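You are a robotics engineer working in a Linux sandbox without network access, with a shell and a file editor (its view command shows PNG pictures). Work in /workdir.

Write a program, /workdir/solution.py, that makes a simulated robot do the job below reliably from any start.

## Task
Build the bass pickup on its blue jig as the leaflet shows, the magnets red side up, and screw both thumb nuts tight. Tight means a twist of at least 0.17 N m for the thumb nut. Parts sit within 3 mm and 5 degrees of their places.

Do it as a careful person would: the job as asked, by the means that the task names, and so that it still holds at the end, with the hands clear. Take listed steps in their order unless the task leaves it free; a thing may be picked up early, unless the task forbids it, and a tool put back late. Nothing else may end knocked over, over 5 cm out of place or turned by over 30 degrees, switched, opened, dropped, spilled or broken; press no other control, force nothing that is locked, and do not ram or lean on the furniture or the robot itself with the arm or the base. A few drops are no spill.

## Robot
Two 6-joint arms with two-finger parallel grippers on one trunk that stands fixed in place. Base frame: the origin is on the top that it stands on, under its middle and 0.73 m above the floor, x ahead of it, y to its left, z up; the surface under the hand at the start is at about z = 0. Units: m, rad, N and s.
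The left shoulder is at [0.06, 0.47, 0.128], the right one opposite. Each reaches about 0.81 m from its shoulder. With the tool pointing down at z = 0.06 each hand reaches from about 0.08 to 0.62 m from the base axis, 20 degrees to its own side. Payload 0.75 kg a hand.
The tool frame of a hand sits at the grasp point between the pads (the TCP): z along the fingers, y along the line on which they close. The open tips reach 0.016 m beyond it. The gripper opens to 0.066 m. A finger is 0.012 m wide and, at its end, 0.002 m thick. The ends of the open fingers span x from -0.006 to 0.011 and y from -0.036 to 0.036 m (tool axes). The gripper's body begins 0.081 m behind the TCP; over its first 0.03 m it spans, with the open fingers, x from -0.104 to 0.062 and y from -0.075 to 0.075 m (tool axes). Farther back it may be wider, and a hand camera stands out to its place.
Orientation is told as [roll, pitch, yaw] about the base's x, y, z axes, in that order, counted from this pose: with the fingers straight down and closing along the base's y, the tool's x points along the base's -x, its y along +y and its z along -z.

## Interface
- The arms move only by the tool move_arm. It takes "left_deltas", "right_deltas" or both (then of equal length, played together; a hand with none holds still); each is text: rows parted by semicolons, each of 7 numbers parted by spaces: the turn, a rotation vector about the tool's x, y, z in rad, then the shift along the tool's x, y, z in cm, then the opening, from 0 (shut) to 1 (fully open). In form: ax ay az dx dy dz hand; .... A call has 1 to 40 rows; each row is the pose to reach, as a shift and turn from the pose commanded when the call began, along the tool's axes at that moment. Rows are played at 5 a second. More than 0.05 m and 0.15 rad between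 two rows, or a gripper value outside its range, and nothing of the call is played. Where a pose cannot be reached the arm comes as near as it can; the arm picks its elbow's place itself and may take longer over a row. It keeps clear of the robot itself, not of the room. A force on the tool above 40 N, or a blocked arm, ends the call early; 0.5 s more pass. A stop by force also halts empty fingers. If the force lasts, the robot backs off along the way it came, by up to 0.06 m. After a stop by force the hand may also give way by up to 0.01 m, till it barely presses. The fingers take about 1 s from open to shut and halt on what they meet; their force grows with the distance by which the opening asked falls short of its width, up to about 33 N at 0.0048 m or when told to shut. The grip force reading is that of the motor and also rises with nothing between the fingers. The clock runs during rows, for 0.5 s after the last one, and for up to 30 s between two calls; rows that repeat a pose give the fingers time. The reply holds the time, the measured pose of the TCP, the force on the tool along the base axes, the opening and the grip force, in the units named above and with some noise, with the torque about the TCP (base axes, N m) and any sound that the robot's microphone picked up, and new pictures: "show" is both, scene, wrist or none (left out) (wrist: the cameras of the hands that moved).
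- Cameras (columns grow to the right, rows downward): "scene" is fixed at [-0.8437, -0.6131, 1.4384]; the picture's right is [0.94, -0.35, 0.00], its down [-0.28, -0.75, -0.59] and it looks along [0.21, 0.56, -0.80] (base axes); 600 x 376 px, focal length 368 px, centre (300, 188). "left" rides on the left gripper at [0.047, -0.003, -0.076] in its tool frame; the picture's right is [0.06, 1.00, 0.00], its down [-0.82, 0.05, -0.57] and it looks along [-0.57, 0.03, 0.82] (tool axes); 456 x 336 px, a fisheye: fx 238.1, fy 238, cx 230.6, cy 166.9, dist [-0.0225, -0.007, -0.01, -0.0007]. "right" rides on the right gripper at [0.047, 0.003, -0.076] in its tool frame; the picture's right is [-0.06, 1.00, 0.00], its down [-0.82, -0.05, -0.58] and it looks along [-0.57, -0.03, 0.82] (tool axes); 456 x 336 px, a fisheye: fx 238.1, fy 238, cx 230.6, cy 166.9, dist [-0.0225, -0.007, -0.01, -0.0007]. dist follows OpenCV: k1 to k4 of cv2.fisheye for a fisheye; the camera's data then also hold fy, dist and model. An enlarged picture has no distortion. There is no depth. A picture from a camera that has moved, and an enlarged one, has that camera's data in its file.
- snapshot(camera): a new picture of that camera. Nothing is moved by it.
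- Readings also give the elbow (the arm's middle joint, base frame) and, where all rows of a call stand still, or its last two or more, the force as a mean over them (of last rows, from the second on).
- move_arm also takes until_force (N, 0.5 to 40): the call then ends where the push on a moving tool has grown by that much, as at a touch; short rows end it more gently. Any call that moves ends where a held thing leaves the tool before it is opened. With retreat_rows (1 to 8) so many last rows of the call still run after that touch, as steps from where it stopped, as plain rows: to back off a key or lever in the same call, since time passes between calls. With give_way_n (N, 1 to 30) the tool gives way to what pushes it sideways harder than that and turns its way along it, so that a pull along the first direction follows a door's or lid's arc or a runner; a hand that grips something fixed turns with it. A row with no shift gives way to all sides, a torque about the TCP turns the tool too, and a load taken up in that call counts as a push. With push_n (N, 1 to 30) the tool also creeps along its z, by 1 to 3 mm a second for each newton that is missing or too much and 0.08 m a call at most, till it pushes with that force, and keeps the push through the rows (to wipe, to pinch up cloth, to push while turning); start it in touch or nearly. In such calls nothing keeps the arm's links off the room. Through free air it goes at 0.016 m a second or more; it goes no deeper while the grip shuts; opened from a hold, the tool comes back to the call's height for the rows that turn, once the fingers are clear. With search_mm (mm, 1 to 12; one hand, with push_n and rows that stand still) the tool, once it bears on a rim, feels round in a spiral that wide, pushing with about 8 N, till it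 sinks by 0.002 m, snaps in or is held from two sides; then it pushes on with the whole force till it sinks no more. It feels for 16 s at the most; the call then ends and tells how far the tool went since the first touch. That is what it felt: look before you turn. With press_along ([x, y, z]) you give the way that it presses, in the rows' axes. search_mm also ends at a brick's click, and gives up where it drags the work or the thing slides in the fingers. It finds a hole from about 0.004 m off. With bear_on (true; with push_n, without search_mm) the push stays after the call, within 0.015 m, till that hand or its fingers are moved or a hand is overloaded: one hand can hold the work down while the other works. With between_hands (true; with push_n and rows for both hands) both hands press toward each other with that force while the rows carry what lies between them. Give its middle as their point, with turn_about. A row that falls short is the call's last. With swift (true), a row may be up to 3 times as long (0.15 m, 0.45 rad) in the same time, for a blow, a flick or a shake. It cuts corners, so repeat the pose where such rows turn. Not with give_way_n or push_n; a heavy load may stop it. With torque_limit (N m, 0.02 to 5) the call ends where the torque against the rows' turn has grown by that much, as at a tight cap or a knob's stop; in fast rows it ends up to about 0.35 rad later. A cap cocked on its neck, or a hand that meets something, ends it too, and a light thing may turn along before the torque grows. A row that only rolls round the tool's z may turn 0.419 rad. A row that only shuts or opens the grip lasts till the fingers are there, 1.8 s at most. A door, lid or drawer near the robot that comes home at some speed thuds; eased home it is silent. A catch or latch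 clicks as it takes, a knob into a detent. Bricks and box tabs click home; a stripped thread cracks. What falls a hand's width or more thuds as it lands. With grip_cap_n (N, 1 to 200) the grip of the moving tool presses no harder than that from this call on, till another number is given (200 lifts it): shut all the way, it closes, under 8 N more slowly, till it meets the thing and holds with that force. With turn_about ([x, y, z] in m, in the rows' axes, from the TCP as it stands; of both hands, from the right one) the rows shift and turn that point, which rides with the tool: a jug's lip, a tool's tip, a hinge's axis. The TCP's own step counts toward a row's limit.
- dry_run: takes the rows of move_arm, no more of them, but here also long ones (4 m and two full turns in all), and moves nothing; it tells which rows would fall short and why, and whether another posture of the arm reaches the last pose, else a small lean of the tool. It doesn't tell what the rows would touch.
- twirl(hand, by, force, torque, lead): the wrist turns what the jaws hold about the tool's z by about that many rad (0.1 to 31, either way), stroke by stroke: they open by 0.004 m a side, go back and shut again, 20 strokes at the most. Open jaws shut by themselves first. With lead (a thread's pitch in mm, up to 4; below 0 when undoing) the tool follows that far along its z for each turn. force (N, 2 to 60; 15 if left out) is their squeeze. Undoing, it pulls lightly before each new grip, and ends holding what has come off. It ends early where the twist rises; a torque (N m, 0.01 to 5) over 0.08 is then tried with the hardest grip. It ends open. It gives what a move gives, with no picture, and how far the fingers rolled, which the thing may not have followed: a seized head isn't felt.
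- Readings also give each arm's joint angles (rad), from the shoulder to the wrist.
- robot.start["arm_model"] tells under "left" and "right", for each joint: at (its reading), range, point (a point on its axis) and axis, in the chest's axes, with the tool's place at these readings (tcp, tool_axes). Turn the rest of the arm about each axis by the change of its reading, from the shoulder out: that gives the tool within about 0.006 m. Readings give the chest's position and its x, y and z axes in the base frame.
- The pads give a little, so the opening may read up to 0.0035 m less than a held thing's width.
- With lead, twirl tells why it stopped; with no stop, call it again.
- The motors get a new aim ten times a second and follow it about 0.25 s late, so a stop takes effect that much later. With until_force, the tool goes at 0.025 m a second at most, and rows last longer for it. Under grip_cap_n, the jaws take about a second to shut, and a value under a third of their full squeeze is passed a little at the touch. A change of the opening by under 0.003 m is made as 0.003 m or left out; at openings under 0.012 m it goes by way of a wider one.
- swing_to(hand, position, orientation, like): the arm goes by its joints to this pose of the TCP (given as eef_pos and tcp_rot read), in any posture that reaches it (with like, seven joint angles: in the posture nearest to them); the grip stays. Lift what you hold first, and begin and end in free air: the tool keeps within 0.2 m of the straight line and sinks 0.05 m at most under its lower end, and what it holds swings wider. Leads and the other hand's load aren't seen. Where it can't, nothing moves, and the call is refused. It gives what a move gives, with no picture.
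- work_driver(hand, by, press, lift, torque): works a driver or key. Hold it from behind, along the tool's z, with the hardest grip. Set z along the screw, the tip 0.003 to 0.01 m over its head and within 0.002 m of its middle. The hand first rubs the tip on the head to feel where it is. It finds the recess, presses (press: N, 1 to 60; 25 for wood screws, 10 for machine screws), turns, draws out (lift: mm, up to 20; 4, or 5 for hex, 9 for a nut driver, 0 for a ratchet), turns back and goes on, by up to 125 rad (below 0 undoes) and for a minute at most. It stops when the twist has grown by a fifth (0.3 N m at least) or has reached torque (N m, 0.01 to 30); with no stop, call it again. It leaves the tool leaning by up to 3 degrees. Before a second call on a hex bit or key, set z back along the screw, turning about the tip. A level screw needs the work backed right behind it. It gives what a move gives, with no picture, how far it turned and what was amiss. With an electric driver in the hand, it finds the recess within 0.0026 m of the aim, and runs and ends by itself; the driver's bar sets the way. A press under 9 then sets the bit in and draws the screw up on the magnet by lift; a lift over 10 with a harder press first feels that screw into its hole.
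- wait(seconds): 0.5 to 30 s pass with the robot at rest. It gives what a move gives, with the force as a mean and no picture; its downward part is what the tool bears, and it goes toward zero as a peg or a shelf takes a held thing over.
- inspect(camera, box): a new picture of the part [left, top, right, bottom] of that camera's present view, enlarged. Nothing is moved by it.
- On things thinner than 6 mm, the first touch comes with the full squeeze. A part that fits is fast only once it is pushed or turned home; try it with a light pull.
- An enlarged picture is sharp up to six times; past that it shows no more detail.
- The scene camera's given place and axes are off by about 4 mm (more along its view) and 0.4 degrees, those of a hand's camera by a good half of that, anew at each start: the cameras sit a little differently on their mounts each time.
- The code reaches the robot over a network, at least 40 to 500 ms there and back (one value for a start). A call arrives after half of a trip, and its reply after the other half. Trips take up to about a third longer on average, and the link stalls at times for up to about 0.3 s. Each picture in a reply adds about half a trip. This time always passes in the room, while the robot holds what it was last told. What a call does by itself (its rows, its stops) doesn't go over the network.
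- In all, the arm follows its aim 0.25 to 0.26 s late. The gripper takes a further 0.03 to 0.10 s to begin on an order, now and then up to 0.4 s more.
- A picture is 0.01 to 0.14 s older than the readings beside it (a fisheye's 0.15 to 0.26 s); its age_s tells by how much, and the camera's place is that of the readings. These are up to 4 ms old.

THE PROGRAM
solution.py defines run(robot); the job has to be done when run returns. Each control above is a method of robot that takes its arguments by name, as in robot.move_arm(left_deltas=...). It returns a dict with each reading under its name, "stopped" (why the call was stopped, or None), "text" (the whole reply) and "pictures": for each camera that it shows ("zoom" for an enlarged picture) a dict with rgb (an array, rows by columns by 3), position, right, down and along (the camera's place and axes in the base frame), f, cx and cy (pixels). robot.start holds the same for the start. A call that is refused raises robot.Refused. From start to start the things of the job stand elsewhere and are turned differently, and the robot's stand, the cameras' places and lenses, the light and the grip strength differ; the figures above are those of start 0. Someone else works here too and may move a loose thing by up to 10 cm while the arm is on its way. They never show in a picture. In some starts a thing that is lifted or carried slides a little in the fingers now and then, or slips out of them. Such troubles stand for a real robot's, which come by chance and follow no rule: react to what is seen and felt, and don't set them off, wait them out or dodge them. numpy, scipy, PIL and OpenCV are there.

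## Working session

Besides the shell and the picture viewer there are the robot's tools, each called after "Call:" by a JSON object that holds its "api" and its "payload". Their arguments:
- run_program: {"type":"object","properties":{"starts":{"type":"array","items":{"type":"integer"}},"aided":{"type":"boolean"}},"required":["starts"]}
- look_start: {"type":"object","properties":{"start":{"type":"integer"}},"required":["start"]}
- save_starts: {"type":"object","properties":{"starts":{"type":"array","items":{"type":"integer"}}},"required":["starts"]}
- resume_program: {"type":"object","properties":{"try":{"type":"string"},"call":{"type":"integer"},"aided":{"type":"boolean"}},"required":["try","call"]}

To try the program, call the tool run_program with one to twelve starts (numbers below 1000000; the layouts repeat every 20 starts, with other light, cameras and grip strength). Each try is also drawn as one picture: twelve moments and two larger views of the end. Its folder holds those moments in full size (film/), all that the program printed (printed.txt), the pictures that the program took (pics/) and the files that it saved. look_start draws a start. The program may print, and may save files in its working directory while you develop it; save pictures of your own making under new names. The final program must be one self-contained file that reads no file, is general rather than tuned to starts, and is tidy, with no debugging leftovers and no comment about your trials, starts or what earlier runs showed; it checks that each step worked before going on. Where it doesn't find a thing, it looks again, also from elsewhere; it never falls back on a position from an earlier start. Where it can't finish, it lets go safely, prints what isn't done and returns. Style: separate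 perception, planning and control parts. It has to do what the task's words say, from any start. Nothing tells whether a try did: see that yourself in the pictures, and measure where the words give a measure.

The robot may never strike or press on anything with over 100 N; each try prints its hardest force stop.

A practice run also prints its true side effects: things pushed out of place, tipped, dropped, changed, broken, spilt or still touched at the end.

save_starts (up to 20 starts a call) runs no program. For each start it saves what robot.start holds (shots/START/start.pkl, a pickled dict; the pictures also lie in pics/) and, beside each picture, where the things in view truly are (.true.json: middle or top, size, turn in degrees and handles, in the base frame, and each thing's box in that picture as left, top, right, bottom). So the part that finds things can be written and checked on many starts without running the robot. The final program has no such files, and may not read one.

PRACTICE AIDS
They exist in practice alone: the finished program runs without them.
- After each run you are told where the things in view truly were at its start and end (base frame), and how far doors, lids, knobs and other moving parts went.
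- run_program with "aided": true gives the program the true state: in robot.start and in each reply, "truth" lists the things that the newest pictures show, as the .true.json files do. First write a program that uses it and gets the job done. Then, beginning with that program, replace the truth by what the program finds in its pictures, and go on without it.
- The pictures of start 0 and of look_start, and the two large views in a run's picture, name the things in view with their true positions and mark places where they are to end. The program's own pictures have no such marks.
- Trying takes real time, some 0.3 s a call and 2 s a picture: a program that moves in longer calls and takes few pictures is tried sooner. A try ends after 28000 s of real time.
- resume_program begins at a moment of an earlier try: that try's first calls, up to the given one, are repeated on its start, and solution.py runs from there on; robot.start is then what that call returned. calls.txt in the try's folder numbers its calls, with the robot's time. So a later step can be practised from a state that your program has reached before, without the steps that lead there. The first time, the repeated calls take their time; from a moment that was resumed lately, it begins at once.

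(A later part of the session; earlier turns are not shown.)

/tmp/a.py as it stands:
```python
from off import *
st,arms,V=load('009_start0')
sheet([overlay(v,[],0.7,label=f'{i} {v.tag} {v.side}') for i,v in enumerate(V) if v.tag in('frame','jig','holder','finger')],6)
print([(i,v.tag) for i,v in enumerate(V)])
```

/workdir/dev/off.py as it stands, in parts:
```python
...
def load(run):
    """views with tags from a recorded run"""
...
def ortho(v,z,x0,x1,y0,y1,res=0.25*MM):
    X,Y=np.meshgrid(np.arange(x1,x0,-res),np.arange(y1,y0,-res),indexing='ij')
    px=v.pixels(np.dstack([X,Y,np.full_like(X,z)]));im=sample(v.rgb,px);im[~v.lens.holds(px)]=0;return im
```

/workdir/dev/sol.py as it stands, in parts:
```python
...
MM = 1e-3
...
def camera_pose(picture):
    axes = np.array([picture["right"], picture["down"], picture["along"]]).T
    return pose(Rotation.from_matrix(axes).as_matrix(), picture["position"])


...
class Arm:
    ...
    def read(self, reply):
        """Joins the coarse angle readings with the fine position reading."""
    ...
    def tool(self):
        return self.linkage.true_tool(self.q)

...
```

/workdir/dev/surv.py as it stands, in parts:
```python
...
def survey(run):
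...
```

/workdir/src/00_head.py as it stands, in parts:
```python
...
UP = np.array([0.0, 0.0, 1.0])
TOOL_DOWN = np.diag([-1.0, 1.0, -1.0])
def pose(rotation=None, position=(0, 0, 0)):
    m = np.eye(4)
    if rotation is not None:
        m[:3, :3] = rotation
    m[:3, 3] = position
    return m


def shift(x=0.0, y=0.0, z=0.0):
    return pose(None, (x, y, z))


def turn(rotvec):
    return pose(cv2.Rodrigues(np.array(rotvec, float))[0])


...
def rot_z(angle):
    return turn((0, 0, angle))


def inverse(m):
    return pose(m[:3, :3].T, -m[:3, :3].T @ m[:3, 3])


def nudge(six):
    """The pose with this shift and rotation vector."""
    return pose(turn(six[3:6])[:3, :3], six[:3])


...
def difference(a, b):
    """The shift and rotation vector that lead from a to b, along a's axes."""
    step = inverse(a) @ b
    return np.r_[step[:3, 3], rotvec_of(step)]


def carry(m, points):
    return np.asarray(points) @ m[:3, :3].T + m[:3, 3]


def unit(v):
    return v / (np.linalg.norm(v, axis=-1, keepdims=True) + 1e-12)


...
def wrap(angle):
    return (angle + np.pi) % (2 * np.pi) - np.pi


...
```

```bash
cd /workdir; cat src/30_kin.py src/35_calib.py src/50_arm.py
```

```text
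class Linkage:
    """An arm's joints, and how its true pose differs from what the motors read."""

    JOINTS = [0, 1, 3, 4, 5, 6]
    # Joint offsets, camera shift, camera turn, and sag of shoulder, elbow and wrist.
    EXPECTED = np.r_[np.zeros(12), 0.2, 0.25, 0.0]
    SPREAD = np.r_[[0.025] * 5, 0.05, [0.003] * 3, [0.005] * 3, 0.3, 0.3, 0.4]

    def __init__(self, start, side):
        model = start["arm_model"][side]
        chest = pose(np.array(start["chest axes"]).T, start["chest position"])
        self.zero = np.array(model["at"])[self.JOINTS]
        self.limits = np.array(model["range"])[self.JOINTS]
        self.points = carry(chest, np.array(model["point"])[self.JOINTS])
        self.axes = unit(np.array(model["axis"])[self.JOINTS] @ chest[:3, :3].T)
        axes = Rotation.from_matrix(np.array(model["tool_axes"]).T).as_matrix()
        self.tool = chest @ pose(axes, model["tcp"])
        self.shoulder = self.points[1]
        self.mount = inverse(self.tool) @ camera_pose(start["pictures"][side])
        self.errors = self.EXPECTED.copy()

    def forward(self, q):
        """The tool's pose and the Jacobian at these joint angles."""
        m, points, axes = np.eye(4), np.empty((6, 3)), np.empty((6, 3))
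        for j in range(6):
            points[j], axes[j] = carry(m, self.points[j]), m[:3, :3] @ self.axes[j]
            step = turn(self.axes[j] * (q[j] - self.zero[j]))
            step[:3, 3] = self.points[j] - step[:3, :3] @ self.points[j]
            m = m @ step
        m = m @ self.tool
        return m, np.vstack([np.cross(axes, m[:3, 3] - points).T, axes.T])

    def solve(self, target, q):
        """The joint angles near q that give this pose, or None."""
        q = np.array(q, float)
        for _ in range(40):
            m, jacobian = self.forward(q)
            miss = np.r_[target[:3, 3] - m[:3, 3], rotvec_of(target @ inverse(m))]
            if np.abs(miss).max() < 2e-6:
                return q
            step = np.linalg.solve(jacobian.T @ jacobian + 1e-7 * np.eye(6), jacobian.T @ miss)
            q += step * min(1.0, 0.4 / np.abs(step).max())
        return None

    def droop(self, q):
        """How far the arm's weight pulls each motor off its aim."""
        m, jacobian = self.forward(q)
        hand, wrist = (-jacobian[2] - np.cross(jacobian[3:].T, -back * m[:3, 2])[:, 2] for back in (0.13, 0.2))
        return hand * (0, 0.019, 0.046, 0.1, 0.07, 0) + np.eye(6)[1] * 0.036 * (wrist[1] - wrist[2])

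    def bend(self, q, errors):
        """True joint angles less read ones."""
        return errors[:6] + np.r_[0, errors[12:14], errors[14], errors[14], 0] * self.droop(q)

    def true_tool(self, q, errors=None):
        errors = self.errors if errors is None else errors
        return self.forward(q + self.bend(q, errors))[0]

    def true_mount(self, errors=None):
        errors = self.errors if errors is None else errors
        return nudge(errors[6:12]) @ self.mount

    def true_camera(self, q, errors=None):
        return self.true_tool(q, errors) @ self.true_mount(errors)

    def joints_for(self, target, near=None):
        """The readings at which the tool truly has this pose, or None if out of range."""
        q = self.solve(target, self._guess(target) if near is None else near)
        if q is None:
            return None
        if near is None:
            q[5] = wrap(q[5])
        q = q - self.bend(q - self.errors[:6], self.errors)
        inside = (q > self.limits[:, 0] + 0.05) & (q < self.limits[:, 1] - 0.05)
        return q if inside.all() else None

    def _guess(self, target):
        """An elbow-up posture that faces the target, with the hand rolled to suit."""
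        q = np.array([self.zero[0], 0.2, 1.5, 0.0, 1.4, 0.0])
        now = self.points[4] - self.shoulder
        wanted = self.wrist(target) - self.shoulder
        q[0] += self.axes[0, 2] * wrap(np.arctan2(wanted[1], wanted[0]) - np.arctan2(now[1], now[0]))
        m, jacobian = self.forward(q)
        across = m[:3, :3].T @ target[:3, 1]
        q[5] = np.arctan2(-across[0], across[1]) * np.sign(jacobian[3:, 5] @ m[:3, 2])
        return q

    def wrist(self, tool):
        return carry(tool @ inverse(self.tool), self.points[4])



class Calibration:
    """Finds the arms' errors from sightings of the fingers and of level things at rest."""

    FLOOR = np.diag(np.r_[[0.15 * MM] * 3, [1e-3] * 3] ** 2)

    def __init__(self, linkages):
        self.linkages = linkages
        self.records = []
        self.places = {}

    def add(self, view, sighting):
        weight = np.linalg.inv(np.linalg.cholesky(sighting.covariance / 4 + self.FLOOR))
        self.records.append((view, sighting.shape, view.from_base @ sighting.pose, weight))

    def solve(self):
        """Sets the linkages' errors and refines the places, whose heights are taken as known."""
        size = len(Linkage.SPREAD) * len(self.linkages)

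        def unpack(x):
            errors = Linkage.EXPECTED + x[:size].reshape(len(self.linkages), -1) * Linkage.SPREAD
            moves = x[size:].reshape(-1, 4) * (0.1, 0.1, 0.3 * MM, 0.5)
            places = {shape: shift(*move[:3]) @ m @ rot_z(move[3])
                      for (shape, m), move in zip(self.places.items(), moves)}
            return dict(zip(self.linkages, errors)), places

        def misses(x):
            errors, places = unpack(x)
            rows = [x]
            for view, shape, relative, weight in self.records:
                tool = view.linkage.true_tool(view.q, errors[view.linkage])
                seen = tool @ view.linkage.true_mount(errors[view.linkage]) @ relative
                rows.append(weight @ difference(seen, places.get(shape, tool)))
            return np.concatenate(rows)

        x = least_squares(misses, np.zeros(size + 4 * len(self.places)), max_nfev=4).x
        errors, self.places = unpack(least_squares(misses, x, loss="cauchy", f_scale=2.5, max_nfev=8).x)
        for linkage in self.linkages:
            linkage.errors = errors[linkage]
        for view, *_ in self.records:
            view.locate()


class Arm:
    """Moves one soft arm to true poses, working against the friction in its joints.

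    A joint comes to rest anywhere in a band around its aim. A pull beyond the band makes it
    slip by some millirad; a smaller one makes it creep, which is slow but exact.
    """

    LAG = np.array([6.0, 11.0, 6.0, 2.0, 1.0, 4.0]) * 1e-3      # how far a moving joint trails, rad
    HOLD = np.array([4.5, 9.0, 4.0, 2.5, 2.5, 3.0]) * 1e-3      # pull that a joint at rest bears, rad
    CREEP_TIME = 25.0                                           # s, for a joint at rest to follow
    ROW_TIME = 0.2
    FULL_WIDTH = 0.066

    def __init__(self, robot, side):
        self.robot, self.side = robot, side
        self.linkage = Linkage(robot.start, side)
        self.opening = 1.0
        self.bias = np.zeros(6)
        self.read(robot.start)
        self.rebase()

    # ---- readings ----

    def read(self, reply):
        """Joins the coarse angle readings with the fine position reading."""
        side = self.side
        rotation = Rotation.from_euler("xyz", reply[side + "_tcp_rot"]).as_matrix() @ TOOL_DOWN
        rough = np.array(reply[side + "_joint angles"])[Linkage.JOINTS]
        m, jacobian = self.linkage.forward(rough)
        miss = np.r_[reply[side + "_eef_pos"] - m[:3, 3], rotvec_of(pose(rotation) @ inverse(m))]
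        weighted = jacobian.T * np.repeat([225.0, 1.0], 3)
        self.q = rough + np.linalg.solve(weighted @ jacobian + np.eye(6), weighted @ miss)
        self.width = reply[side + "_gripper_width"]
        self.reply = reply

    @property
    def tool(self):
        return self.linkage.true_tool(self.q)

    def photograph(self, box=None):
        """A picture from the hand camera, enlarged to the box if one is given."""
        if box is None:
            picture = self.robot.snapshot(camera=self.side)["pictures"][self.side]
        else:
            picture = self.robot.inspect(camera=self.side, box=box)["pictures"]["zoom"]
        return View(picture, self.linkage, self.q.copy(), self.width)

    # ---- rows ----

    def _command_for(self, q):
        return self.linkage.forward(q - self.linkage.droop(q) - self.bias)[0]

    def rebase(self):
        """Takes the present posture for the one commanded."""
        self.aim = self.q.copy()
        self.sent = self._command_for(self.q)

    def play(self, path, width=None, **options):
        """Sends joint postures as rows; tells whether they were played to the end."""
        if width is not None:
            self.opening = float(np.clip(width / self.FULL_WIDTH, 0, 1))
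        while len(path):
            turned = np.abs(np.array(path[:40]) - self.aim)[:, [0, 3, 4, 5]].sum(axis=1)
            count = max(1, int(np.argmax(np.r_[turned > 2.8, True])))
            part, path = path[:count], path[count:]
            steps = [difference(self.sent, self._command_for(q)) for q in part]
            rows = "; ".join(" ".join("%.5f" % v for v in (*step[3:], *step[:3] * 100, self.opening)) for step in steps)
            self.read(self.robot.move_arm(**{self.side + "_deltas": rows}, **options))
            self.aim, self.sent = np.array(part[-1]), self._command_for(part[-1])
            if self.reply["stopped"]:
                self.rebase()
                return False
        return True

    def _spaced(self, postures, step):
        """Postures along the given ones, at most a step apart, easing in and out."""
        dense = np.vstack([np.linspace(a, b, 12, endpoint=False) for a, b in zip(postures, postures[1:])]
                          + [postures[-1]])
        tools = [self.linkage.forward(q)[0] for q in dense]
        effort = np.cumsum([0] + [max(gap(a, b) / step, np.linalg.norm(difference(a, b)[3:]) / 0.11, 1e-9)
                                  for a, b in zip(tools, tools[1:])])
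        count = int(np.ceil(effort[-1])) + 1
        pace = np.minimum(1.0, 0.5 * np.minimum(np.arange(count) + 1, count - np.arange(count)))
        marks = np.cumsum(pace) / pace.sum() * effort[-1]
        return [np.array([np.interp(mark, effort, dense[:, j]) for j in range(6)]) for mark in marks]

    def line(self, target):
        """Postures that take the tool straight to the target, or None."""
        start, q = self.tool, self.q
        swing = difference(start, target)[3:]
        postures = []
        for share in np.linspace(0, 1, 2 + int(gap(start, target) / 0.02))[1:]:
            place = start[:3, 3] + share * (target[:3, 3] - start[:3, 3])
            q = self.linkage.joints_for(pose((start @ turn(share * swing))[:3, :3], place), q)
            if q is None:
                return None
            postures.append(q)
        return postures

    # ---- moves ----

    def follow(self, postures, step=0.035, width=None, **options):
        """Goes through the postures in free air, leading each joint by its friction."""
        path = self._spaced([self.q] + list(postures), step)
        way, led = np.zeros(6), []
        for before, q in zip([self.q] + path, path):
            way = np.where(np.abs(q - before) > 5e-4, np.sign(q - before), way)
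            led.append(q + way * self.LAG)
        done = self.play(led + [led[-1], path[-1]], width, **options)
        miss = self.q - self.aim
        if done and (np.abs(miss) > 3 * self.HOLD + 0.008).any():
            self.rebase()
        return done

    def straight(self, target, step=0.02, width=None, **options):
        postures = self.line(target)
        return postures is not None and self.follow(postures, step, width, **options)

    def centre(self, goal):
        """Rocks the joints to rest in the middle of their bands, which shows where those lie."""
        swing = np.array([1.5, 2.0, -1.5, 1.0, 1.0, 1.2]) * 0.01
        self.play([goal + share * swing for share in (1, -0.8, 0.62, -0.47, 0.34, -0.22, 0.1, 0) for _ in range(2)])
        self.bias += 0.7 * (self.q - goal)
        self.aim = self.aim + 0.7 * (self.q - goal)

    def settle(self, target, point, tolerance, height_tolerance, yaw_tolerance=0.02, rounds=14):
        """Brings a point that rides with the tool onto its place at a nearby target pose."""
        goal = self.linkage.joints_for(target, self.q)
        if goal is None:
            return False
        extra = np.zeros(6)
        hold = self.HOLD.copy()
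        for _ in range(rounds):
            tool, jacobian = self.tool, self.linkage.forward(self.q)[1]
            miss = carry(target, point) - carry(tool, point)
            yaw = rotvec_of(target @ inverse(tool))[2]
            off = np.hypot(*miss[:2])
            if off < tolerance and abs(miss[2]) < height_tolerance and abs(yaw) < yaw_tolerance:
                return True
            lever = jacobian[:3] + np.cross(jacobian[3:].T, tool[:3, :3] @ point).T
            slopes = np.vstack([lever, jacobian[5]])
            scale = 1 / np.array([tolerance, tolerance, height_tolerance, yaw_tolerance])
            wanted = np.r_[miss, yaw]
            if off > tolerance + 1.2 * MM or abs(miss[2]) > height_tolerance + 2.5 * MM or abs(yaw) > yaw_tolerance + 0.004:
                extra = self._slip(slopes * scale[:, None], wanted * scale, goal, extra)
            else:
                hold = self._creep(slopes * scale[:, None], wanted * scale, hold)
            TRACE(miss, yaw)
        return False

    def _slip(self, slopes, wanted, goal, extra):
        """Pulls the joints that are well off past their friction; returns the extra lead they need."""
        before = self.q.copy()
        wrist = (goal - before) * (np.abs(goal - before) > 0.012) * (0, 0, 0, 1, 1, 0)
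        free = slopes[:, [0, 1, 2, 5]]
        need = wrist.copy()
        need[[0, 1, 2, 5]] = np.linalg.solve(free.T @ free + np.eye(4) / 0.006 ** 2, free.T @ (wanted - slopes @ wrist))
        need *= np.abs(need) > 2e-3
        way = np.sign(need)
        extra = extra * (extra * way > 0)
        self.play([before + need + way * self.LAG + extra] * 3 + [before + need])
        TRACE('slip', need, self.q - before)
        stuck = (self.q - before) * way < 0.4 * np.abs(need)
        return np.where(stuck, extra + way * 2e-3, 0.0)

    def _creep(self, slopes, wanted, hold):
        """Lets the joints creep toward the goal; returns the pulls that they have been seen to bear."""
        before = self.q.copy()
        for seconds in (1.0, 2.0, 3.0, 5.0):
            most = hold * seconds / self.CREEP_TIME
            share = lsq_linear(np.vstack([slopes * most, 0.1 * np.eye(6)]), np.r_[wanted, np.zeros(6)], (-1, 1)).x
            if np.linalg.norm(slopes @ (share * most) - wanted) < 0.4:
                break
        self.play([before + share * hold] * round(seconds / self.ROW_TIME) + [before + share * most])
        surplus = self.q - before - share * most
        TRACE('creep', seconds, share * hold, self.q - before)
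        slipped = np.abs(surplus) > 2e-3
        learnt = np.clip(0.25 * surplus * self.CREEP_TIME / 5.0, -1.5e-3, 1.5e-3)
        self.bias += learnt
        self.aim = self.aim + learnt
        return np.where(slipped, 0.75 * hold, hold)

    def grip(self, width, force=None):
        """Opens or shuts the fingers with the arm at rest."""
        options = {} if force is None else {"grip_cap_n": force}
        self.play([self.aim] * 2, width, **options)


def TRACE(*a): pass
```

```bash
cd /workdir; cat dev/harness.py dev/common.py dev/off.py dev/surv.py dev/a.py build.py
```

```text
# ---------------- dev harness (not part of the final program) ----------------
import pickle as _pk, time as _time, traceback as _tb, io as _io, sys as _sys
class Rec:
    """Records every call and reply."""
    def __init__(s, robot):
        s._r = robot; s.start = robot.start; s.Refused = robot.Refused; s.log = [('start', {}, robot.start)]; s.truth = robot.start.get('truth'); s.n = 0; s.t = 0
    def __getattr__(s, name):
        f = getattr(s._r, name)
        def call(**kw):
            r = f(**kw); s.n += 1; s.t = r.get('time', s.t)
            s.log.append((name, kw, r))
            if r.get('truth'): s.truth = r['truth']
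            return r
        return call
    def mark(s, tag, **kw): s.log.append(('mark', dict(tag=tag, **kw), {}))
_OUT = None; REC = None
def say(*a):
    with np.printoptions(precision=2, suppress=True, linewidth=200):
        print('[%d %.0fs]' % (REC.n, REC.t), *a, file=_OUT); _OUT.flush()
def harness(robot, body):
    global _OUT, REC
    _OUT = open('dev.txt', 'w'); REC = Rec(robot); t = _time.time()
    try: body(REC)
    except Exception: say(_tb.format_exc()); print(_tb.format_exc()[-600:])
    say('real %.0f s' % (_time.time() - t))
    _pk.dump(REC.log, open('log.pkl', 'wb'))
def truth_of(name, things=None):
    return [t for t in (things or REC.truth) if t['name'] == name]
def top_pose(t): return shift(t['centre'][0], t['centre'][1], t['foot_top_z'][1]) @ rot_z(t['yaw'] * DEG)
def stance(arm, target, distance, yaw, pitch, row=130):
    rotation = rot_z(yaw) @ rot_y(pitch) @ pose(TOOL_DOWN)
    a = (row - 167) / 238
    return shift(*(np.array(target) - carry(rotation @ arm.linkage.true_mount(), distance * np.array([0, np.sin(a), np.cos(a)])))) @ rotation
def box_for(arm, pts, margin=12):
    lens = Lens(REC.start['pictures']['left'])
    px = lens.pixels(carry(inverse(arm.linkage.true_camera(arm.q)), pts))
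    return [int(v) for v in np.r_[np.maximum(px.min(0) - margin, 0), np.minimum(px.max(0) + margin, lens.size)]]
def go(arm, tool, z=0.13):
    q = arm.linkage.joints_for(tool)
    if q is None: say('unreachable', tool[:3, 3]); return False
    via = []
    if gap(tool, arm.tool) > 0.05 and min(tool[2, 3], arm.tool[2, 3]) < z - 0.03:
        via = [arm.linkage.joints_for(raised(m, max(0, z - m[2, 3])), k) for m, k in ((arm.tool, arm.q), (tool, q))]
    return arm.follow([k for k in via if k is not None] + [q])
def views(arm, tag, M, half, lst, margin=12, row=130):
    out = []
    for d, yaw, pitch in lst:
        if go(arm, stance(arm, M[:3, 3], d, yaw, pitch, row)):
            REC.mark(tag, side=arm.side, M=M); out.append(arm.photograph(box_for(arm, carry(M, block(*half, 0, -0.02)), margin)))
    return out
def dev_calibrate(L, R):
    F = top_pose(truth_of('spacer frame')[0]); fy = F[1, 3]
    JG = shift(0.32, fy - 0.205, 0.0372) @ rot_z(-np.pi / 2); H = shift(0.365, fy - 0.415, 0.020) @ rot_z(-np.pi / 2)
    C = Calibration([L.linkage, R.linkage]); C.places = {FRAME: F, HOLDER: H}
    def fing(arm):
        arm.grip(0.04); arm.play([arm.aim] * 2); REC.mark('finger', side=arm.side); v = arm.photograph([150, 100, 310, 240]); C.add(v, acquire(v, fingers(v.width), v.tool, .008, 0)); arm.grip(0.066)
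    go(R, shift(0.3, -0.35, 0.22) @ pose(TOOL_DOWN))
    for v in views(L, 'frame', F, (.07, .025), [(0.2, 1.3, 0.0), (0.19, 0, 0.3), (0.25, -0.6, -0.3), (0.16, -1.57, 0.0), (0.26, -1.57, 0.35), (0.19, -2.9, 0.0)]): C.add(v, acquire(v, FRAME, F, .04, .14))
    J = views(L, 'jig', JG, (.085, .045), [(0.22, -2.6, 0.0), (0.19, -1.57, -0.1)], row=110); fing(L)
    go(L, shift(0.3, 0.35, 0.22) @ pose(TOOL_DOWN))
    for v in views(R, 'holder', H, (.09, .045), [(0.22, -1.3, 0.0), (0.22, 0, 0.3), (0.27, 0.6, -0.3), (0.2, 1.57, 0.0), (0.27, 1.57, 0.3), (0.22, 2.9, 0.0)]): C.add(v, acquire(v, HOLDER, H, .04, .14))
    J += views(R, 'jig', JG, (.085, .045), [(0.2, 1.57, -0.25), (0.22, 0.6, -0.3)], row=110); fing(R)
    go(R, shift(0.3, -0.35, 0.22) @ pose(TOOL_DOWN))
    C.solve(); C.places[JIG] = JG
    for v in J:
        v.locate(); m = slide(v, JIG, [JG @ rot_z(a) for a in (-.035, 0, .035)], .025, 2.); m[:3, 3] = v.eye + (m[:3, 3] - v.eye) * (JG[2, 3] - v.eye[2]) / (m[2, 3] - v.eye[2])
        m = fit([v], JIG, m, np.r_[.01, .01, .001, .005, .005, .05], 3 * MM).pose; C.add(v, fit([v], JIG, m, LOOSE, 1 * MM))
    C.solve(); return C
import sys,pickle,glob; sys.path.insert(0,'/workdir/dev')
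from sol import *
np.set_printoptions(linewidth=200,suppress=True,precision=2)
def truth_of(things,name): return [t for t in things if t['name']==name]
def top_pose(t): return shift(t['centre'][0], t['centre'][1], t['foot_top_z'][1]) @ rot_z(t['yaw'] * DEG)
def load(run):
    """views with tags from a recorded run"""
    log=pickle.load(open(f'/workdir/runs/{run}/log.pkl','rb'));st=log[0][2]
    class R: start=st
    arms={s:Arm(R,s) for s in('left','right')};V=[];tag=None;n=0;mk={}
    for name,kw,r in log[1:]:
        if name=='mark': tag=kw['tag'];mk=kw;continue
        n+=1
        if 'left_eef_pos' in r:
            for a in arms.values(): a.read(r)
        if name in('inspect','snapshot') and kw['camera']!='scene':
            a=arms[kw['camera']];pic=list(r['pictures'].values())[0]
            v=View(pic,a.linkage,a.q.copy(),a.width);v.tag=tag;v.side=a.side;v.truth=r.get('truth');v.n=n;v.mark=mk;V.append(v)
    return st,arms,V
def overlay(v,items,k=1.0,fingers=True,label=''):
    im=np.ascontiguousarray(cv2.resize(v.rgb,None,fx=k,fy=k,interpolation=cv2.INTER_CUBIC))
    for c,(sh,m) in zip(itertools.cycle([(0,255,0),(255,0,255),(0,255,255),(255,255,0)]),items):
        e=v.edges_of(sh,m)
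        for p in (v.pixels(carry(m,e[:,:3]))+0.5)*k:
            x,y=int(p[0]),int(p[1]); im[y:y+1+(k>1.4),x:x+1+(k>1.4)]=c
    im=np.ascontiguousarray(im[::-1,::-1]); cv2.putText(im,str(label),(3,12),0,0.42,(0,255,0),1); return im
def sheet(ims,cols,out='/workdir/view/a.png',k=1):
    h=max(i.shape[0] for i in ims);w=max(i.shape[1] for i in ims);rows=-(-len(ims)//cols);M=np.zeros((rows*h,min(cols,len(ims))*w,3),np.uint8)
    for n,i in enumerate(ims): M[n//cols*h:n//cols*h+i.shape[0],n%cols*w:n%cols*w+i.shape[1]]=i
    if k!=1: M=cv2.resize(M,None,fx=k,fy=k,interpolation=cv2.INTER_AREA)
    cv2.imwrite(out,M[...,::-1])
def ortho(v,z,x0,x1,y0,y1,res=0.25*MM):
    X,Y=np.meshgrid(np.arange(x1,x0,-res),np.arange(y1,y0,-res),indexing='ij')
    px=v.pixels(np.dstack([X,Y,np.full_like(X,z)]));im=sample(v.rgb,px);im[~v.lens.holds(px)]=0;return im
from off import *
import time,sol
SH={s.name:s for s in(JIG,HOLDER,PLATE,FRAME,MAGNET,COIL,POLE,COVER,NUT)}
def survey(run):
    st,arms,V=load('009_start'+run);E,P=pickle.load(open(f'cal{run}.pkl','rb'));P={SH[k]:m for k,m in P.items()}
    for a,e in zip(arms.values(),E):a.linkage.errors=e
    for v in V:v.locate()
    T=[t for v in V for t in (v.truth or [])]+st['truth'];T=list({(t['name'],tuple(t['centre'])):t for t in T}.values())
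    fy=truth_of(T,'spacer frame')[0]['centre'][1];off=shift(*(P[JIG][:3,3]-[.32,fy-.205,.0372]))
    for t in T:t['at']=carry(off,t['centre'])
    return [v for v in V if v.tag=='survey'],P,T,arms,V
from surv import *
for run in sys.argv[1]:
    W,P,T,arms,V=survey(run)
    try: known=[(SH[k],m) for k,m in pickle.load(open(f'known{run}.pkl','rb'))]
    except FileNotFoundError:
        known=[(JIG,P[JIG]),(HOLDER,P[HOLDER])]
        for sh,n in((FRAME,1),(COVER,1),(PLATE,1),(COIL,2),(MAGNET,2),(NUT,2)):
            for v in W:v.others=list(known)
            S=search(W,sh,np.array([.1,-.42,0]),np.array([.5,.44,.021]),n+4)
            tr=np.array([t['at'] for t in T if t['name']==sh.name]);d=[np.linalg.norm(tr[:,:2]-carry(s.pose,sh.middle)[:2],axis=1).min()*1e3 for s in S]
            print(run,sh.name,len(tr),' '.join('%.2f%s'%(s.score,'*' if e<8 else '(%d,%d)'%tuple(s.pose[:2,3]*1e3) if i<n+1 else '') for i,(s,e) in enumerate(zip(S,d))))
            known+=[(sh,s.pose) for s in S[:n]]
        pickle.dump([(s.name,m) for s,m in known],open(f'known{run}.pkl','wb'))
    for v in W:v.others=list(known)
    sh=POLE;tr=np.array([t['at'] for t in T if t['name']==sh.name]);cell=1.25*MM
    for lie in sh.lies:
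        S=search(W,sh,np.array([.1,-.42,0]),np.array([.5,.44,.0135]),14,[lie])
        d=[np.linalg.norm(tr[:,:2]-carry(s.pose,sh.middle)[:2],axis=1).min()*1e3 for s in S]
        print(run,len(tr),' '.join('%.2f%s'%(s.score,'*' if e<6 else '(%d,%d)'%tuple(s.pose[:2,3]*1e3) if i<9 else '') for i,(s,e) in enumerate(zip(S,d))))
import sys,glob
parts=[open(f).read() for f in sorted(glob.glob('/workdir/src/*.py'))]
extra=[open(f).read() for f in sys.argv[1:]]
open('/workdir/solution.py','w').write(''.join(parts)+''.join('\n\n'+e for e in extra))
open('/workdir/dev/sol.py','w').write(''.join(parts))
```

View /workdir/start0/pics/000_scene.png

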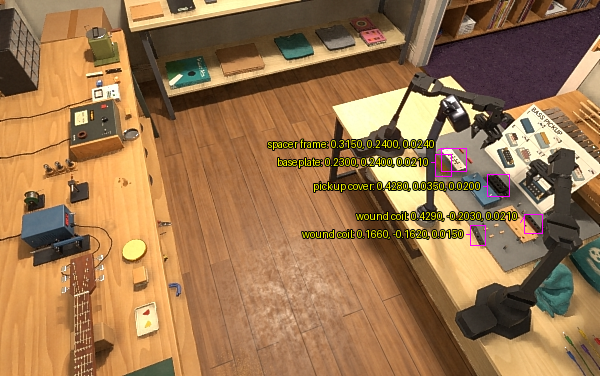

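```bash
cd /workdir; cat dev/e6.py | head -50; python3 - <<'E'
import json,glob
for t in json.load(open('shots/0/pics/000_scene.true.json')) if glob.glob('shots/0/pics/000_scene.true.json') else []: print(t)
E
ls shots/0 shots/0/pics; cat runs/009_start0/calls.txt | tail -3
```

```text
def stance(arm, target, distance, yaw, pitch, row=130):
    rotation = rot_z(yaw) @ rot_y(pitch) @ pose(TOOL_DOWN)
    a = (row - 167) / 238
    return shift(*(np.array(target) - carry(rotation @ arm.linkage.true_mount(), distance * np.array([0, np.sin(a), np.cos(a)])))) @ rotation
def box_for(arm, lens, pts, margin=12):
    px = lens.pixels(carry(inverse(arm.linkage.true_camera(arm.q)), pts))
    return [int(v) for v in np.r_[np.maximum(px.min(0) - margin, 0), np.minimum(px.max(0) + margin, lens.size)]]
def body(robot):
    L, R = Arm(robot, 'left'), Arm(robot, 'right')
    lens = Lens(robot.start['pictures']['left'])
    F = top_pose(truth_of('spacer frame')[0]); fy = F[1, 3]
    JG = shift(0.32, fy - 0.205, 0.04) @ rot_z(-np.pi / 2); H = shift(0.36, fy - 0.41, 0.021) @ rot_z(-np.pi / 2)
    def go(arm, tool):
        q = arm.linkage.joints_for(tool)
        if q is None: say('unreachable', tool[:3, 3]); return False
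        ok = arm.follow([q]); say(arm.side, 'arrived', ok, (arm.q - q) * 1e3); return ok
    def views(arm, tag, M, half, lst):
        for d, yaw, pitch in lst:
            if go(arm, stance(arm, M[:3, 3], d, yaw, pitch)):
                robot.mark(tag, side=arm.side); arm.photograph(box_for(arm, lens, carry(M, block(*half, 0, 0))))
    def fingers(arm):
        for w in (0.04, 0.02, 0.008):
            arm.grip(w); arm.play([arm.command] * 2); robot.mark('finger', side=arm.side); arm.photograph([160, 100, 300, 240])
        arm.grip(0.066); arm.play([arm.command] * 3)
    def survey(arm, s):
        jy = JG[1, 3]
        for x, y, yaw in [(0.22, 0.29, 0), (0.22, 0.09, 0), (0.37, 0.09, 0), (0.37, 0.29, 0), (0.42, 0.29, -s * 3.14), (0.42, 0.11, -s * 3.14), (0.27, 0.09, -s * 3.14), (0.27, 0.29, -s * 3.14)]:
            if go(arm, shift(x, jy * 0.5 + s * y, 0.22) @ rot_z(yaw) @ pose(TOOL_DOWN)):
                robot.mark('survey', side=arm.side); arm.photograph([130, 0, 330, 170])
    go(R, shift(0.3, -0.35, 0.22) @ pose(TOOL_DOWN))
    views(L, 'frame', F, (.07, .025), [(0.2, 1.3, 0.0), (0.19, 0, 0.3), (0.25, -0.6, -0.3), (0.16, -1.57, 0.0), (0.26, -1.57, 0.35), (0.19, -2.9, 0.0)])
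    views(L, 'jig', JG, (.085, .045), [(0.2, -2.6, 0.0), (0.19, -1.57, -0.1), (0.2, -0.3, -0.1)])
    fingers(L)
    rng = np.random.default_rng(0)
    for k in range(5):
        tg = shift(0.32 + rng.uniform(-.02, .02), JG[1, 3] + rng.uniform(-.03, .06), 0.10) @ rot_z(-1.57) @ pose(TOOL_DOWN)
        L.straight(raised(tg, 0.02)); L.straight(tg); t0, n0 = robot.t, robot.n; e0 = (L.tool - tg)[:3, 3] * 1e3
        ok = L.settle(tg, 0.2 * MM, 0.5 * MM, 0.004); say('settle', ok, e0, (L.tool - tg)[:3, 3] * 1e3, rotvec_of(L.tool @ inverse(tg)) * 1e3, robot.n - n0, round(robot.t - t0, 1))
        q = L.q.copy(); p0 = L.tool; q[1] += 0.010 + 0.0065; L.play([q] * 3); say('  j2 drop', (L.tool - p0)[:3, 3] * 1e3)
    go(L, shift(0.3, 0.15, 0.22) @ pose(TOOL_DOWN))
    survey(L, 1)
    views(R, 'holder', H, (.09, .045), [(0.22, -1.3, 0.0), (0.22, 0, 0.3), (0.27, 0.6, -0.3), (0.2, 1.57, 0.0), (0.27, 1.57, 0.3), (0.22, 2.9, 0.0)])
    views(R, 'jig', JG, (.085, .045), [(0.2, 1.57, -0.25), (0.22, 0.6, -0.3)])
    go(R, shift(0.25, -0.25, 0.15) @ pose(TOOL_DOWN)); fingers(R)
    survey(R, -1)
def run(robot): harness(robot, body)
time_s
things
shots/0:
pics
start.pkl

shots/0/pics:
000_left.json
000_left.png
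000_left.true.json
000_right.json
000_right.png
000_right.true.json
000_scene.json
000_scene.png
000_scene.true.json
156 287.1 s inspect
157 289.8 s move_arm
158 290.1 s inspect
```

```bash
cd /workdir/dev; cat > b.py <<'E'
from surv import *
W,P,T,arms,V=survey('0')
ims=[ortho(v,0.02,0.08,0.56,-0.46,0.46,1*MM).astype(np.float32) for v in W]
M=[(i.sum(2)>0)*ortho_m for i,ortho_m in zip(ims,[1]*len(ims))]
# nearest camera mosaic
X,Y=np.meshgrid(np.arange(.56,.08,-MM),np.arange(.46,-.46,-MM),indexing='ij')
D=np.array([np.hypot(X-v.eye[0],Y-v.eye[1])+10*(1-m) for v,m in zip(W,M)]);k=D.argmin(0)
out=np.take_along_axis(np.array(ims),k[None,...,None],0)[0].astype(np.uint8)
out=cv2.resize(out,None,fx=1.4,fy=1.4);cv2.imwrite('/workdir/view/a.png',out[...,::-1])
for v in W: print(v.side,v.eye,v.rgb.shape)
import json
for t in json.load(open('/workdir/shots/0/pics/000_right.true.json'))['things'][:3]: print(t)
E
python3 b.py
```

```text
left [0.17 0.31 0.3 ] (456, 456, 3)
left [0.17 0.11 0.3 ] (456, 456, 3)
left [0.32 0.11 0.31] (456, 456, 3)
left [0.32 0.31 0.3 ] (456, 456, 3)
left [0.46 0.3  0.3 ] (456, 456, 3)
left [0.46 0.12 0.31] (456, 456, 3)
left [0.32 0.11 0.3 ] (456, 456, 3)
left [0.31 0.31 0.3 ] (456, 456, 3)
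right [ 0.17 -0.28  0.3 ] (456, 456, 3)
right [ 0.17 -0.08  0.3 ] (456, 456, 3)
right [ 0.32 -0.08  0.3 ] (456, 456, 3)
right [ 0.32 -0.28  0.3 ] (456, 456, 3)
right [ 0.46 -0.28  0.3 ] (456, 456, 3)
right [ 0.47 -0.1   0.3 ] (456, 456, 3)
right [ 0.32 -0.08  0.3 ] (456, 456, 3)
right [ 0.31 -0.28  0.3 ] (456, 456, 3)
{'name': 'baseplate', 'centre': [0.23, 0.24, 0.021], 'size': [0.14, 0.05, 0.002], 'yaw': -90.0, 'tilt': 0, 'foot_top_z': [0.02, 0.023], 'box': [415, 9, 470, 72]}
{'name': 'spacer frame', 'centre': [0.315, 0.24, 0.024], 'size': [0.14, 0.05, 0.008], 'yaw': -90.0, 'tilt': 0, 'foot_top_z': [0.02, 0.028], 'box': [418, 56, 473, 110]}
{'name': 'bar magnet', 'centre': [0.388, 0.275, 0.023], 'size': [0.034, 0.008, 0.008], 'yaw': -90.0, 'tilt': 0, 'foot_top_z': [0.019, 0.027], 'box': [446, 118, 457, 125]}
```

View /workdir/view/a.png

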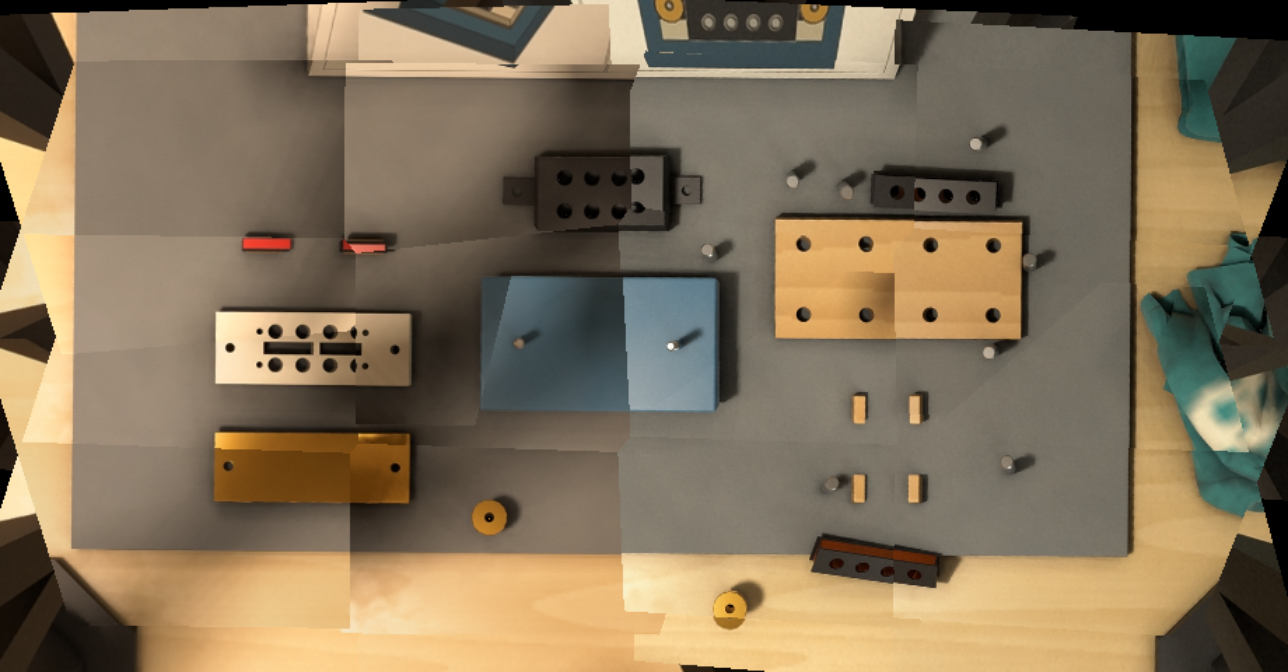

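```bash
cd /workdir; python3 - <<'E'
import pickle,numpy as np,json
st=pickle.load(open('shots/0/start.pkl','rb'))
print(st.keys())
for s in('left','right'):
    m=st['arm_model'][s]
    for k in m: print(s,k,np.round(m[k],4).tolist())
log=pickle.load(open('runs/009_start0/log.pkl','rb'))
for n,kw,r in log[1:]:
    if n=='inspect': print(kw,r.keys(),{k:v for k,v in r['pictures']['zoom'].items() if k!='rgb'});break
for n,kw,r in log[1:]:
    if n=='move_arm': print(r.keys());break
E
ls runs; cat dev/cal.py
```

```text
dict_keys(['stopped', 'text', 'time', 'left_eef_pos', 'left_tcp_rot', 'left_ft_force', 'left_wrist_torque', 'left_gripper_width', 'left_grip_force', 'left_joint angles', 'left_elbow', 'right_eef_pos', 'right_tcp_rot', 'right_ft_force', 'right_wrist_torque', 'right_gripper_width', 'right_grip_force', 'right_joint angles', 'right_elbow', 'chest position', 'chest axes', 'pictures', 'arm_model'])
left at [0.8776, 0.1382, 0.0, 1.3806, 0.0005, 1.6432, 0.8718]
left range [[-3.0543, 3.0543], [-1.8151, 1.2217], [0.0, 0.0], [0.0349, 3.1067], [-3.0543, 3.0543], [-1.8326, 2.1991], [-3.0543, 3.0543]]
left point [[0.06, 0.47, -0.048], [0.06, 0.47, 0.0], [0.06, 0.47, 0.0], [0.1241, 0.3928, 0.289], [0.2517, 0.2392, 0.2994], [0.3155, 0.1624, 0.3046], [0.3141, 0.164, 0.1999]]
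left axis [[0.0, 0.0, -1.0], [0.7692, 0.639, 0.0], [0.0, 0.0, 0.0], [0.7692, 0.639, 0.0], [-0.6381, 0.7682, -0.052], [0.7692, 0.6389, -0.0006], [0.0135, -0.0153, 0.9998]]
002_start1
003_start0
004_start0
005_start0
005_start13
006_start0
006_start21
006_start42
007_start2
008_start2
009_start0
009_start1
009_start2
009_start6
010_start0
010_start16
010_start2
011_start2
012_start2
012_start3
012_start4
from dims import *
def cal(run):
    st,arms,V=load(run);F=top_pose(truth_of(st['truth'],'spacer frame')[0]);C=Calibration([a.linkage for a in arms.values()])
    P=C.places={FRAME:F,HOLDER:shift(.365,F[1,3]-.415,.020)@rot_z(-np.pi/2)};S={'frame':FRAME,'holder':HOLDER}
    for v in V:
        if v.tag in S:C.add(v,acquire(v,S[v.tag],P[S[v.tag]],.04,.14))
        if v.tag=='finger' and v.width>.03:C.add(v,acquire(v,fingers(v.width),v.tool,.008,0))
    C.solve();P=C.places;P[JIG]=shift(.32,F[1,3]-.205,.0372)@rot_z(-np.pi/2)
    for v in V:v.locate()
    for v in V:
        if v.tag=='jig':
            m=slide(v,JIG,[P[JIG]@rot_z(a) for a in(-.035,0,.035)],.025,2.);m=raised(level(m),0);m[:3,3]=v.eye+(m[:3,3]-v.eye)*(P[JIG][2,3]-v.eye[2])/(m[2,3]-v.eye[2])
            m=fit([v],JIG,m,np.r_[.01,.01,.001,.005,.005,.05],3*MM).pose;C.add(v,fit([v],JIG,m,LOOSE,1*MM))
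    C.solve()
    for v in V:v.locate()
    return st,arms,V,C.places,C.records
def jig(d):
    return Shape('jig',[rectangle(d['jx']*MM,d['jy']*MM,0,contrast=1,rim=True,spacing=3.1*MM),rectangle(d['bx']*MM,d['by']*MM,-d['jh']*MM,contrast=1,rim=True,spacing=3.1*MM)]+[circle(x,0,d['tip']*MM,d['tr']*MM,10,contrast=-1,rim=True) for x in(-STUD_X,STUD_X)],
      [np.vstack([block(d['jx']*MM,d['jy']*MM,0,0),block(d['bx']*MM,d['by']*MM,-d['jh']*MM,-d['jh']*MM)])],[(x,d['sr']*MM,26*MM,17*MM) for x in(-STUD_X,STUD_X)],tone='blue')
def holder(d):
    return Shape('holder',[rectangle(d['hx']*MM,d['hy']*MM,0,spacing=3.1*MM)]+[circle(x*d['hp']*MM,y*d['hr']*MM,0,d['hh']*MM,16,True,1) for x in(-1.5,-.5,.5,1.5) for y in(-1,1)],[block(d['hx']*MM,d['hy']*MM,0,-9*MM)])
if __name__=='__main__':
  for run in '0126':
    st,arms,V,P,rec=cal('009_start'+run);print([round(s.score,2) for v,s in rec]);print([(a.linkage.errors*1e3).round(1) for a in arms.values()])
    print({k.name:np.r_[m[:3,3]*1e3,heading(m)/DEG].round(1).tolist() for k,m in P.items()})
    for a in arms.values():a.linkage.held=Linkage.EXPECTED.copy();a.linkage.held[6:12]=a.linkage.errors[6:12];a.linkage.tight=np.r_[[1]*6,[.1]*3,[.3]*3,[.3]*3]
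    d=dict(hx=87.5,hy=42.,hp=45.,hr=25.,hh=5.3,jx=84.5,jy=44.5,bx=84.5,by=44.5,jh=20,tip=29.,tr=2.,sr=3.)
    Q={'frame':P[FRAME],'jig':P[JIG],'holder':P[HOLDER]};mk={'frame':lambda d:FRAME,'jig':jig,'holder':holder}
    obs=[(v,v.tag) for v in V if v.tag in Q]+[(v,'jig') for v in V if v.tag=='survey' and v.sees(P[JIG][None,:3,3])[0]]
    d,Q=jointfit(obs,mk,d,Q,iters=2,reach=10,verbose=False);d,Q=jointfit(obs,mk,d,Q,iters=3)
    if run=='0':sheet([overlay(v,[(mk[v.tag](d),Q[v.tag])]) for v in V if v.tag in('jig',)]+[(np.clip(V[8].tones('blue').image*2+128,0,255).astype(np.uint8)*np.ones(3,np.uint8))[::-1,::-1]],3)Traceback (most recent call last):
  File "<stdin>", line 6, in <module>
    return _wrapfunc(a, 'round', decimals=decimals, out=out)
    return _wrapit(obj, method, *args, **kwds)
    result = getattr(arr, method)(*args, **kwds)
numpy._core._exceptions._UFuncOutputCastingError: Cannot cast ufunc 'multiply' output from dtype('float64') to dtype('bool') with casting rule 'same_kind'
```

```bash
cd /workdir; cat >> src/00_head.py <<'E'


def angle_about(axis, a, b):
    """The turn about the axis that takes direction a to direction b."""
    return np.arctan2(axis @ np.cross(a, b), a @ b - (a @ axis) * (b @ axis))
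E
cat > src/30_kin.py <<'E'


# ======================================================================================
# The arms' geometry and its calibration
# ======================================================================================

class Linkage:
    """An arm's joints, and how its true pose differs from what the motors read."""

    JOINTS = [0, 1, 3, 4, 5, 6]
    MOST_SWING, MOST_FOLD = 1.32, 2.42      # farther than this, shoulder and elbow near the trunk
    # Joint offsets, camera shift, camera turn, and sag of shoulder, elbow and wrist.
    EXPECTED = np.r_[np.zeros(12), 0.2, 0.25, 0.0]
    SPREAD = np.r_[[0.025] * 5, 0.05, [0.003] * 3, [0.005] * 3, 0.3, 0.3, 0.4]

    def __init__(self, start, side):
        model = start["arm_model"][side]
        chest = pose(np.array(start["chest axes"]).T, start["chest position"])
        self.zero = np.array(model["at"])[self.JOINTS]
        self.limits = np.array(model["range"])[self.JOINTS] + (0.06, -0.06)
        self.limits[[0, 2], 1] = self.MOST_SWING, self.MOST_FOLD
        self.points = carry(chest, np.array(model["point"])[self.JOINTS])
        self.axes = unit(np.array(model["axis"])[self.JOINTS] @ chest[:3, :3].T)
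        axes = Rotation.from_matrix(np.array(model["tool_axes"]).T).as_matrix()
        self.tool = chest @ pose(axes, model["tcp"])
        self.shoulder, elbow, wrist = self.points[[1, 2, 4]]
        self.upper, self.fore, self.hand = np.linalg.norm(np.diff([self.shoulder, elbow, wrist, self.tool[:3, 3]], axis=0), axis=1)
        self.signs = np.sign([self.axes[0] @ UP, 1, 1, self.axes[3] @ (wrist - elbow), 1, self.axes[5] @ self.tool[:3, 2]])
        self.origin = self.zero - self.signs * self._angles(self.tool)
        self.mount = inverse(self.tool) @ camera_pose(start["pictures"][side])
        self.errors = self.EXPECTED.copy()

    def forward(self, q):
        """The tool's pose and the Jacobian at these joint angles."""
        m, points, axes = np.eye(4), np.empty((6, 3)), np.empty((6, 3))
        for j in range(6):
            points[j], axes[j] = carry(m, self.points[j]), m[:3, :3] @ self.axes[j]
            step = turn(self.axes[j] * (q[j] - self.zero[j]))
            step[:3, 3] = self.points[j] - step[:3, :3] @ self.points[j]
            m = m @ step
        m = m @ self.tool
        return m, np.vstack([np.cross(axes, m[:3, 3] - points).T, axes.T])

    def stretch(self, tool):
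        """The share of its full length that the arm needs for this pose."""
        return np.linalg.norm(tool[:3, 3] - self.hand * tool[:3, 2] - self.shoulder) / (self.upper + self.fore)

    def _angles(self, tool):
        """The elbow-up solution, as plain angles between the links."""
        x, y, z = tool[:3, 3] - self.hand * tool[:3, 2] - self.shoulder
        azimuth, span = np.arctan2(y, x), np.linalg.norm((x, y, z))
        fold = np.arccos(np.clip((span ** 2 - self.upper ** 2 - self.fore ** 2) / (2 * self.upper * self.fore), -1, 1))
        slant = np.arccos(z / span) - np.arctan2(self.fore * np.sin(fold), self.upper + self.fore * np.cos(fold))
        out = np.array([np.cos(azimuth), np.sin(azimuth), 0])
        forearm = np.sin(slant + fold) * out + np.cos(slant + fold) * UP
        hinge = unit(np.cross(forearm, tool[:3, 2]))
        return np.array([azimuth, slant, fold, angle_about(forearm, np.cross(UP, out), hinge),
                         angle_about(hinge, forearm, tool[:3, 2]), angle_about(tool[:3, 2], hinge, tool[:3, 1])])

    def joints_for(self, target):
        """The readings at which the tool truly has this pose, or None if it is out of range."""
        if self.stretch(target) > 0.993:
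            return None
        q = wrap(self.origin + self.signs * self._angles(target))
        q = q - self.bend(q - self.errors[:6], self.errors)
        inside = (q > self.limits[:, 0]).all() and (q < self.limits[:, 1]).all()
        return q if inside and q[2] > self.origin[2] + 0.15 and q[4] > 0.25 else None

    def droop(self, q):
        """How far the arm's weight pulls each motor off its aim."""
        m, jacobian = self.forward(q)
        hand, wrist = (-jacobian[2] - np.cross(jacobian[3:].T, -back * m[:3, 2])[:, 2] for back in (0.13, 0.2))
        return hand * (0, 0.019, 0.046, 0.1, 0.07, 0) + np.eye(6)[1] * 0.036 * (wrist[1] - wrist[2])

    def bend(self, q, errors):
        """True joint angles less read ones."""
        return errors[:6] + np.r_[0, errors[12:14], errors[14], errors[14], 0] * self.droop(q)

    def true_tool(self, q, errors=None):
        errors = self.errors if errors is None else errors
        return self.forward(q + self.bend(q, errors))[0]

    def true_mount(self, errors=None):
        errors = self.errors if errors is None else errors
        return nudge(errors[6:12]) @ self.mount

    def true_camera(self, q):
        return self.true_tool(q) @ self.true_mount()
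E
python3 build.py; cd dev; cat > b.py <<'E'
from off import *
import time
rng=np.random.default_rng(0)
for s in (0,3,7):
  st=pickle.load(open(f'../shots/{s}/start.pkl','rb'))
  for side in('left','right'):
    L=Linkage(st,side);L.errors=L.EXPECTED+L.SPREAD*rng.normal(size=15);E=[];t=time.time()
    for k in range(200):
        T=shift(rng.uniform(.15,.5),np.sign(L.shoulder[1])*rng.uniform(-.1,.4),rng.uniform(0,.2))@turn(rng.normal(size=3)*(.3,.3,0))@rot_z(rng.uniform(-3.14,3.14))@pose(TOOL_DOWN)
        q=L.joints_for(T)
        if q is not None:E.append(difference(T,L.true_tool(q)))
    print(side,L.origin*1e3,L.signs,L.upper+L.fore,len(E),np.abs(E).max(0)*1e3,(time.time()-t)/200)
log=pickle.load(open('../runs/009_start0/log.pkl','rb'))
for n,kw,r in log[1:]:
    if n=='inspect': print(kw,r.keys(),{k:v for k,v in r['pictures']['zoom'].items() if k!='rgb'});break
for n,kw,r in log[1:]:
    if n=='move_arm': print(r.keys());break
E
python3 b.py
```

```text
left [  -0.53 -195.99  196.02    0.53    0.47   -0.99] [-1.  1.  1. -1.  1. -1.] 0.6058600551011455 138 [0.22 0.17 0.08 0.94 1.6  0.61] 0.0006259572505950928
right [  -0.06 -195.88  195.71    0.69    0.6    -0.95] [1. 1. 1. 1. 1. 1.] 0.6058616350127604 123 [0.15 0.17 0.07 0.9  1.79 0.68] 0.0005417609214782715
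left [  -0.36 -195.75  195.54    0.58    0.65   -0.82] [-1.  1.  1. -1.  1. -1.] 0.605886421682795 133 [0.2  0.2  0.08 0.9  1.71 0.8 ] 0.000576392412185669
right [  -0.07 -195.94  195.72    0.69    0.59   -0.88] [1. 1. 1. 1. 1. 1.] 0.6058327494769282 142 [0.34 0.26 0.11 0.91 1.65 0.56] 0.0006143248081207275
left [  -0.41 -195.76  195.82    0.67    0.52   -1.01] [-1.  1.  1. -1.  1. -1.] 0.605865595062278 130 [0.24 0.2  0.13 0.96 1.65 0.81] 0.0005529344081878663
right [  -0.05 -195.5   195.19    0.72    0.77   -0.54] [1. 1. 1. 1. 1. 1.] 0.6058669872582743 142 [0.28 0.39 0.14 0.93 1.63 1.13] 0.0005928444862365723
{'camera': 'left', 'box': [163, 29, 280, 208]} dict_keys(['stopped', 'text', '2.21 times; it has an f, cx and cy of its own', 'truth', 'pictures']) {'position': array([0.3 , 0.15, 0.21]), 'right': array([-0.98,  0.21, -0.01]), 'down': array([0.17, 0.8 , 0.57]), 'along': array([ 0.13,  0.56, -0.82]), 'f': 526.3, 'cx': 252.7, 'cy': 361.3, 'age_s': 0.249}
dict_keys(['stopped', 'text', 'time', 'left_eef_pos', 'left_tcp_rot', 'left_ft_force', 'left_wrist_torque', 'left_gripper_width', 'left_grip_force', 'left_joint angles', 'left_elbow', 'right_eef_pos', 'right_tcp_rot', 'right_ft_force', 'right_wrist_torque', 'right_gripper_width', 'right_grip_force', 'right_joint angles', 'right_elbow', "right joints allow a turn about the tool's z of", 'chest position', 'chest axes', 'truth', 'pictures'])
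```

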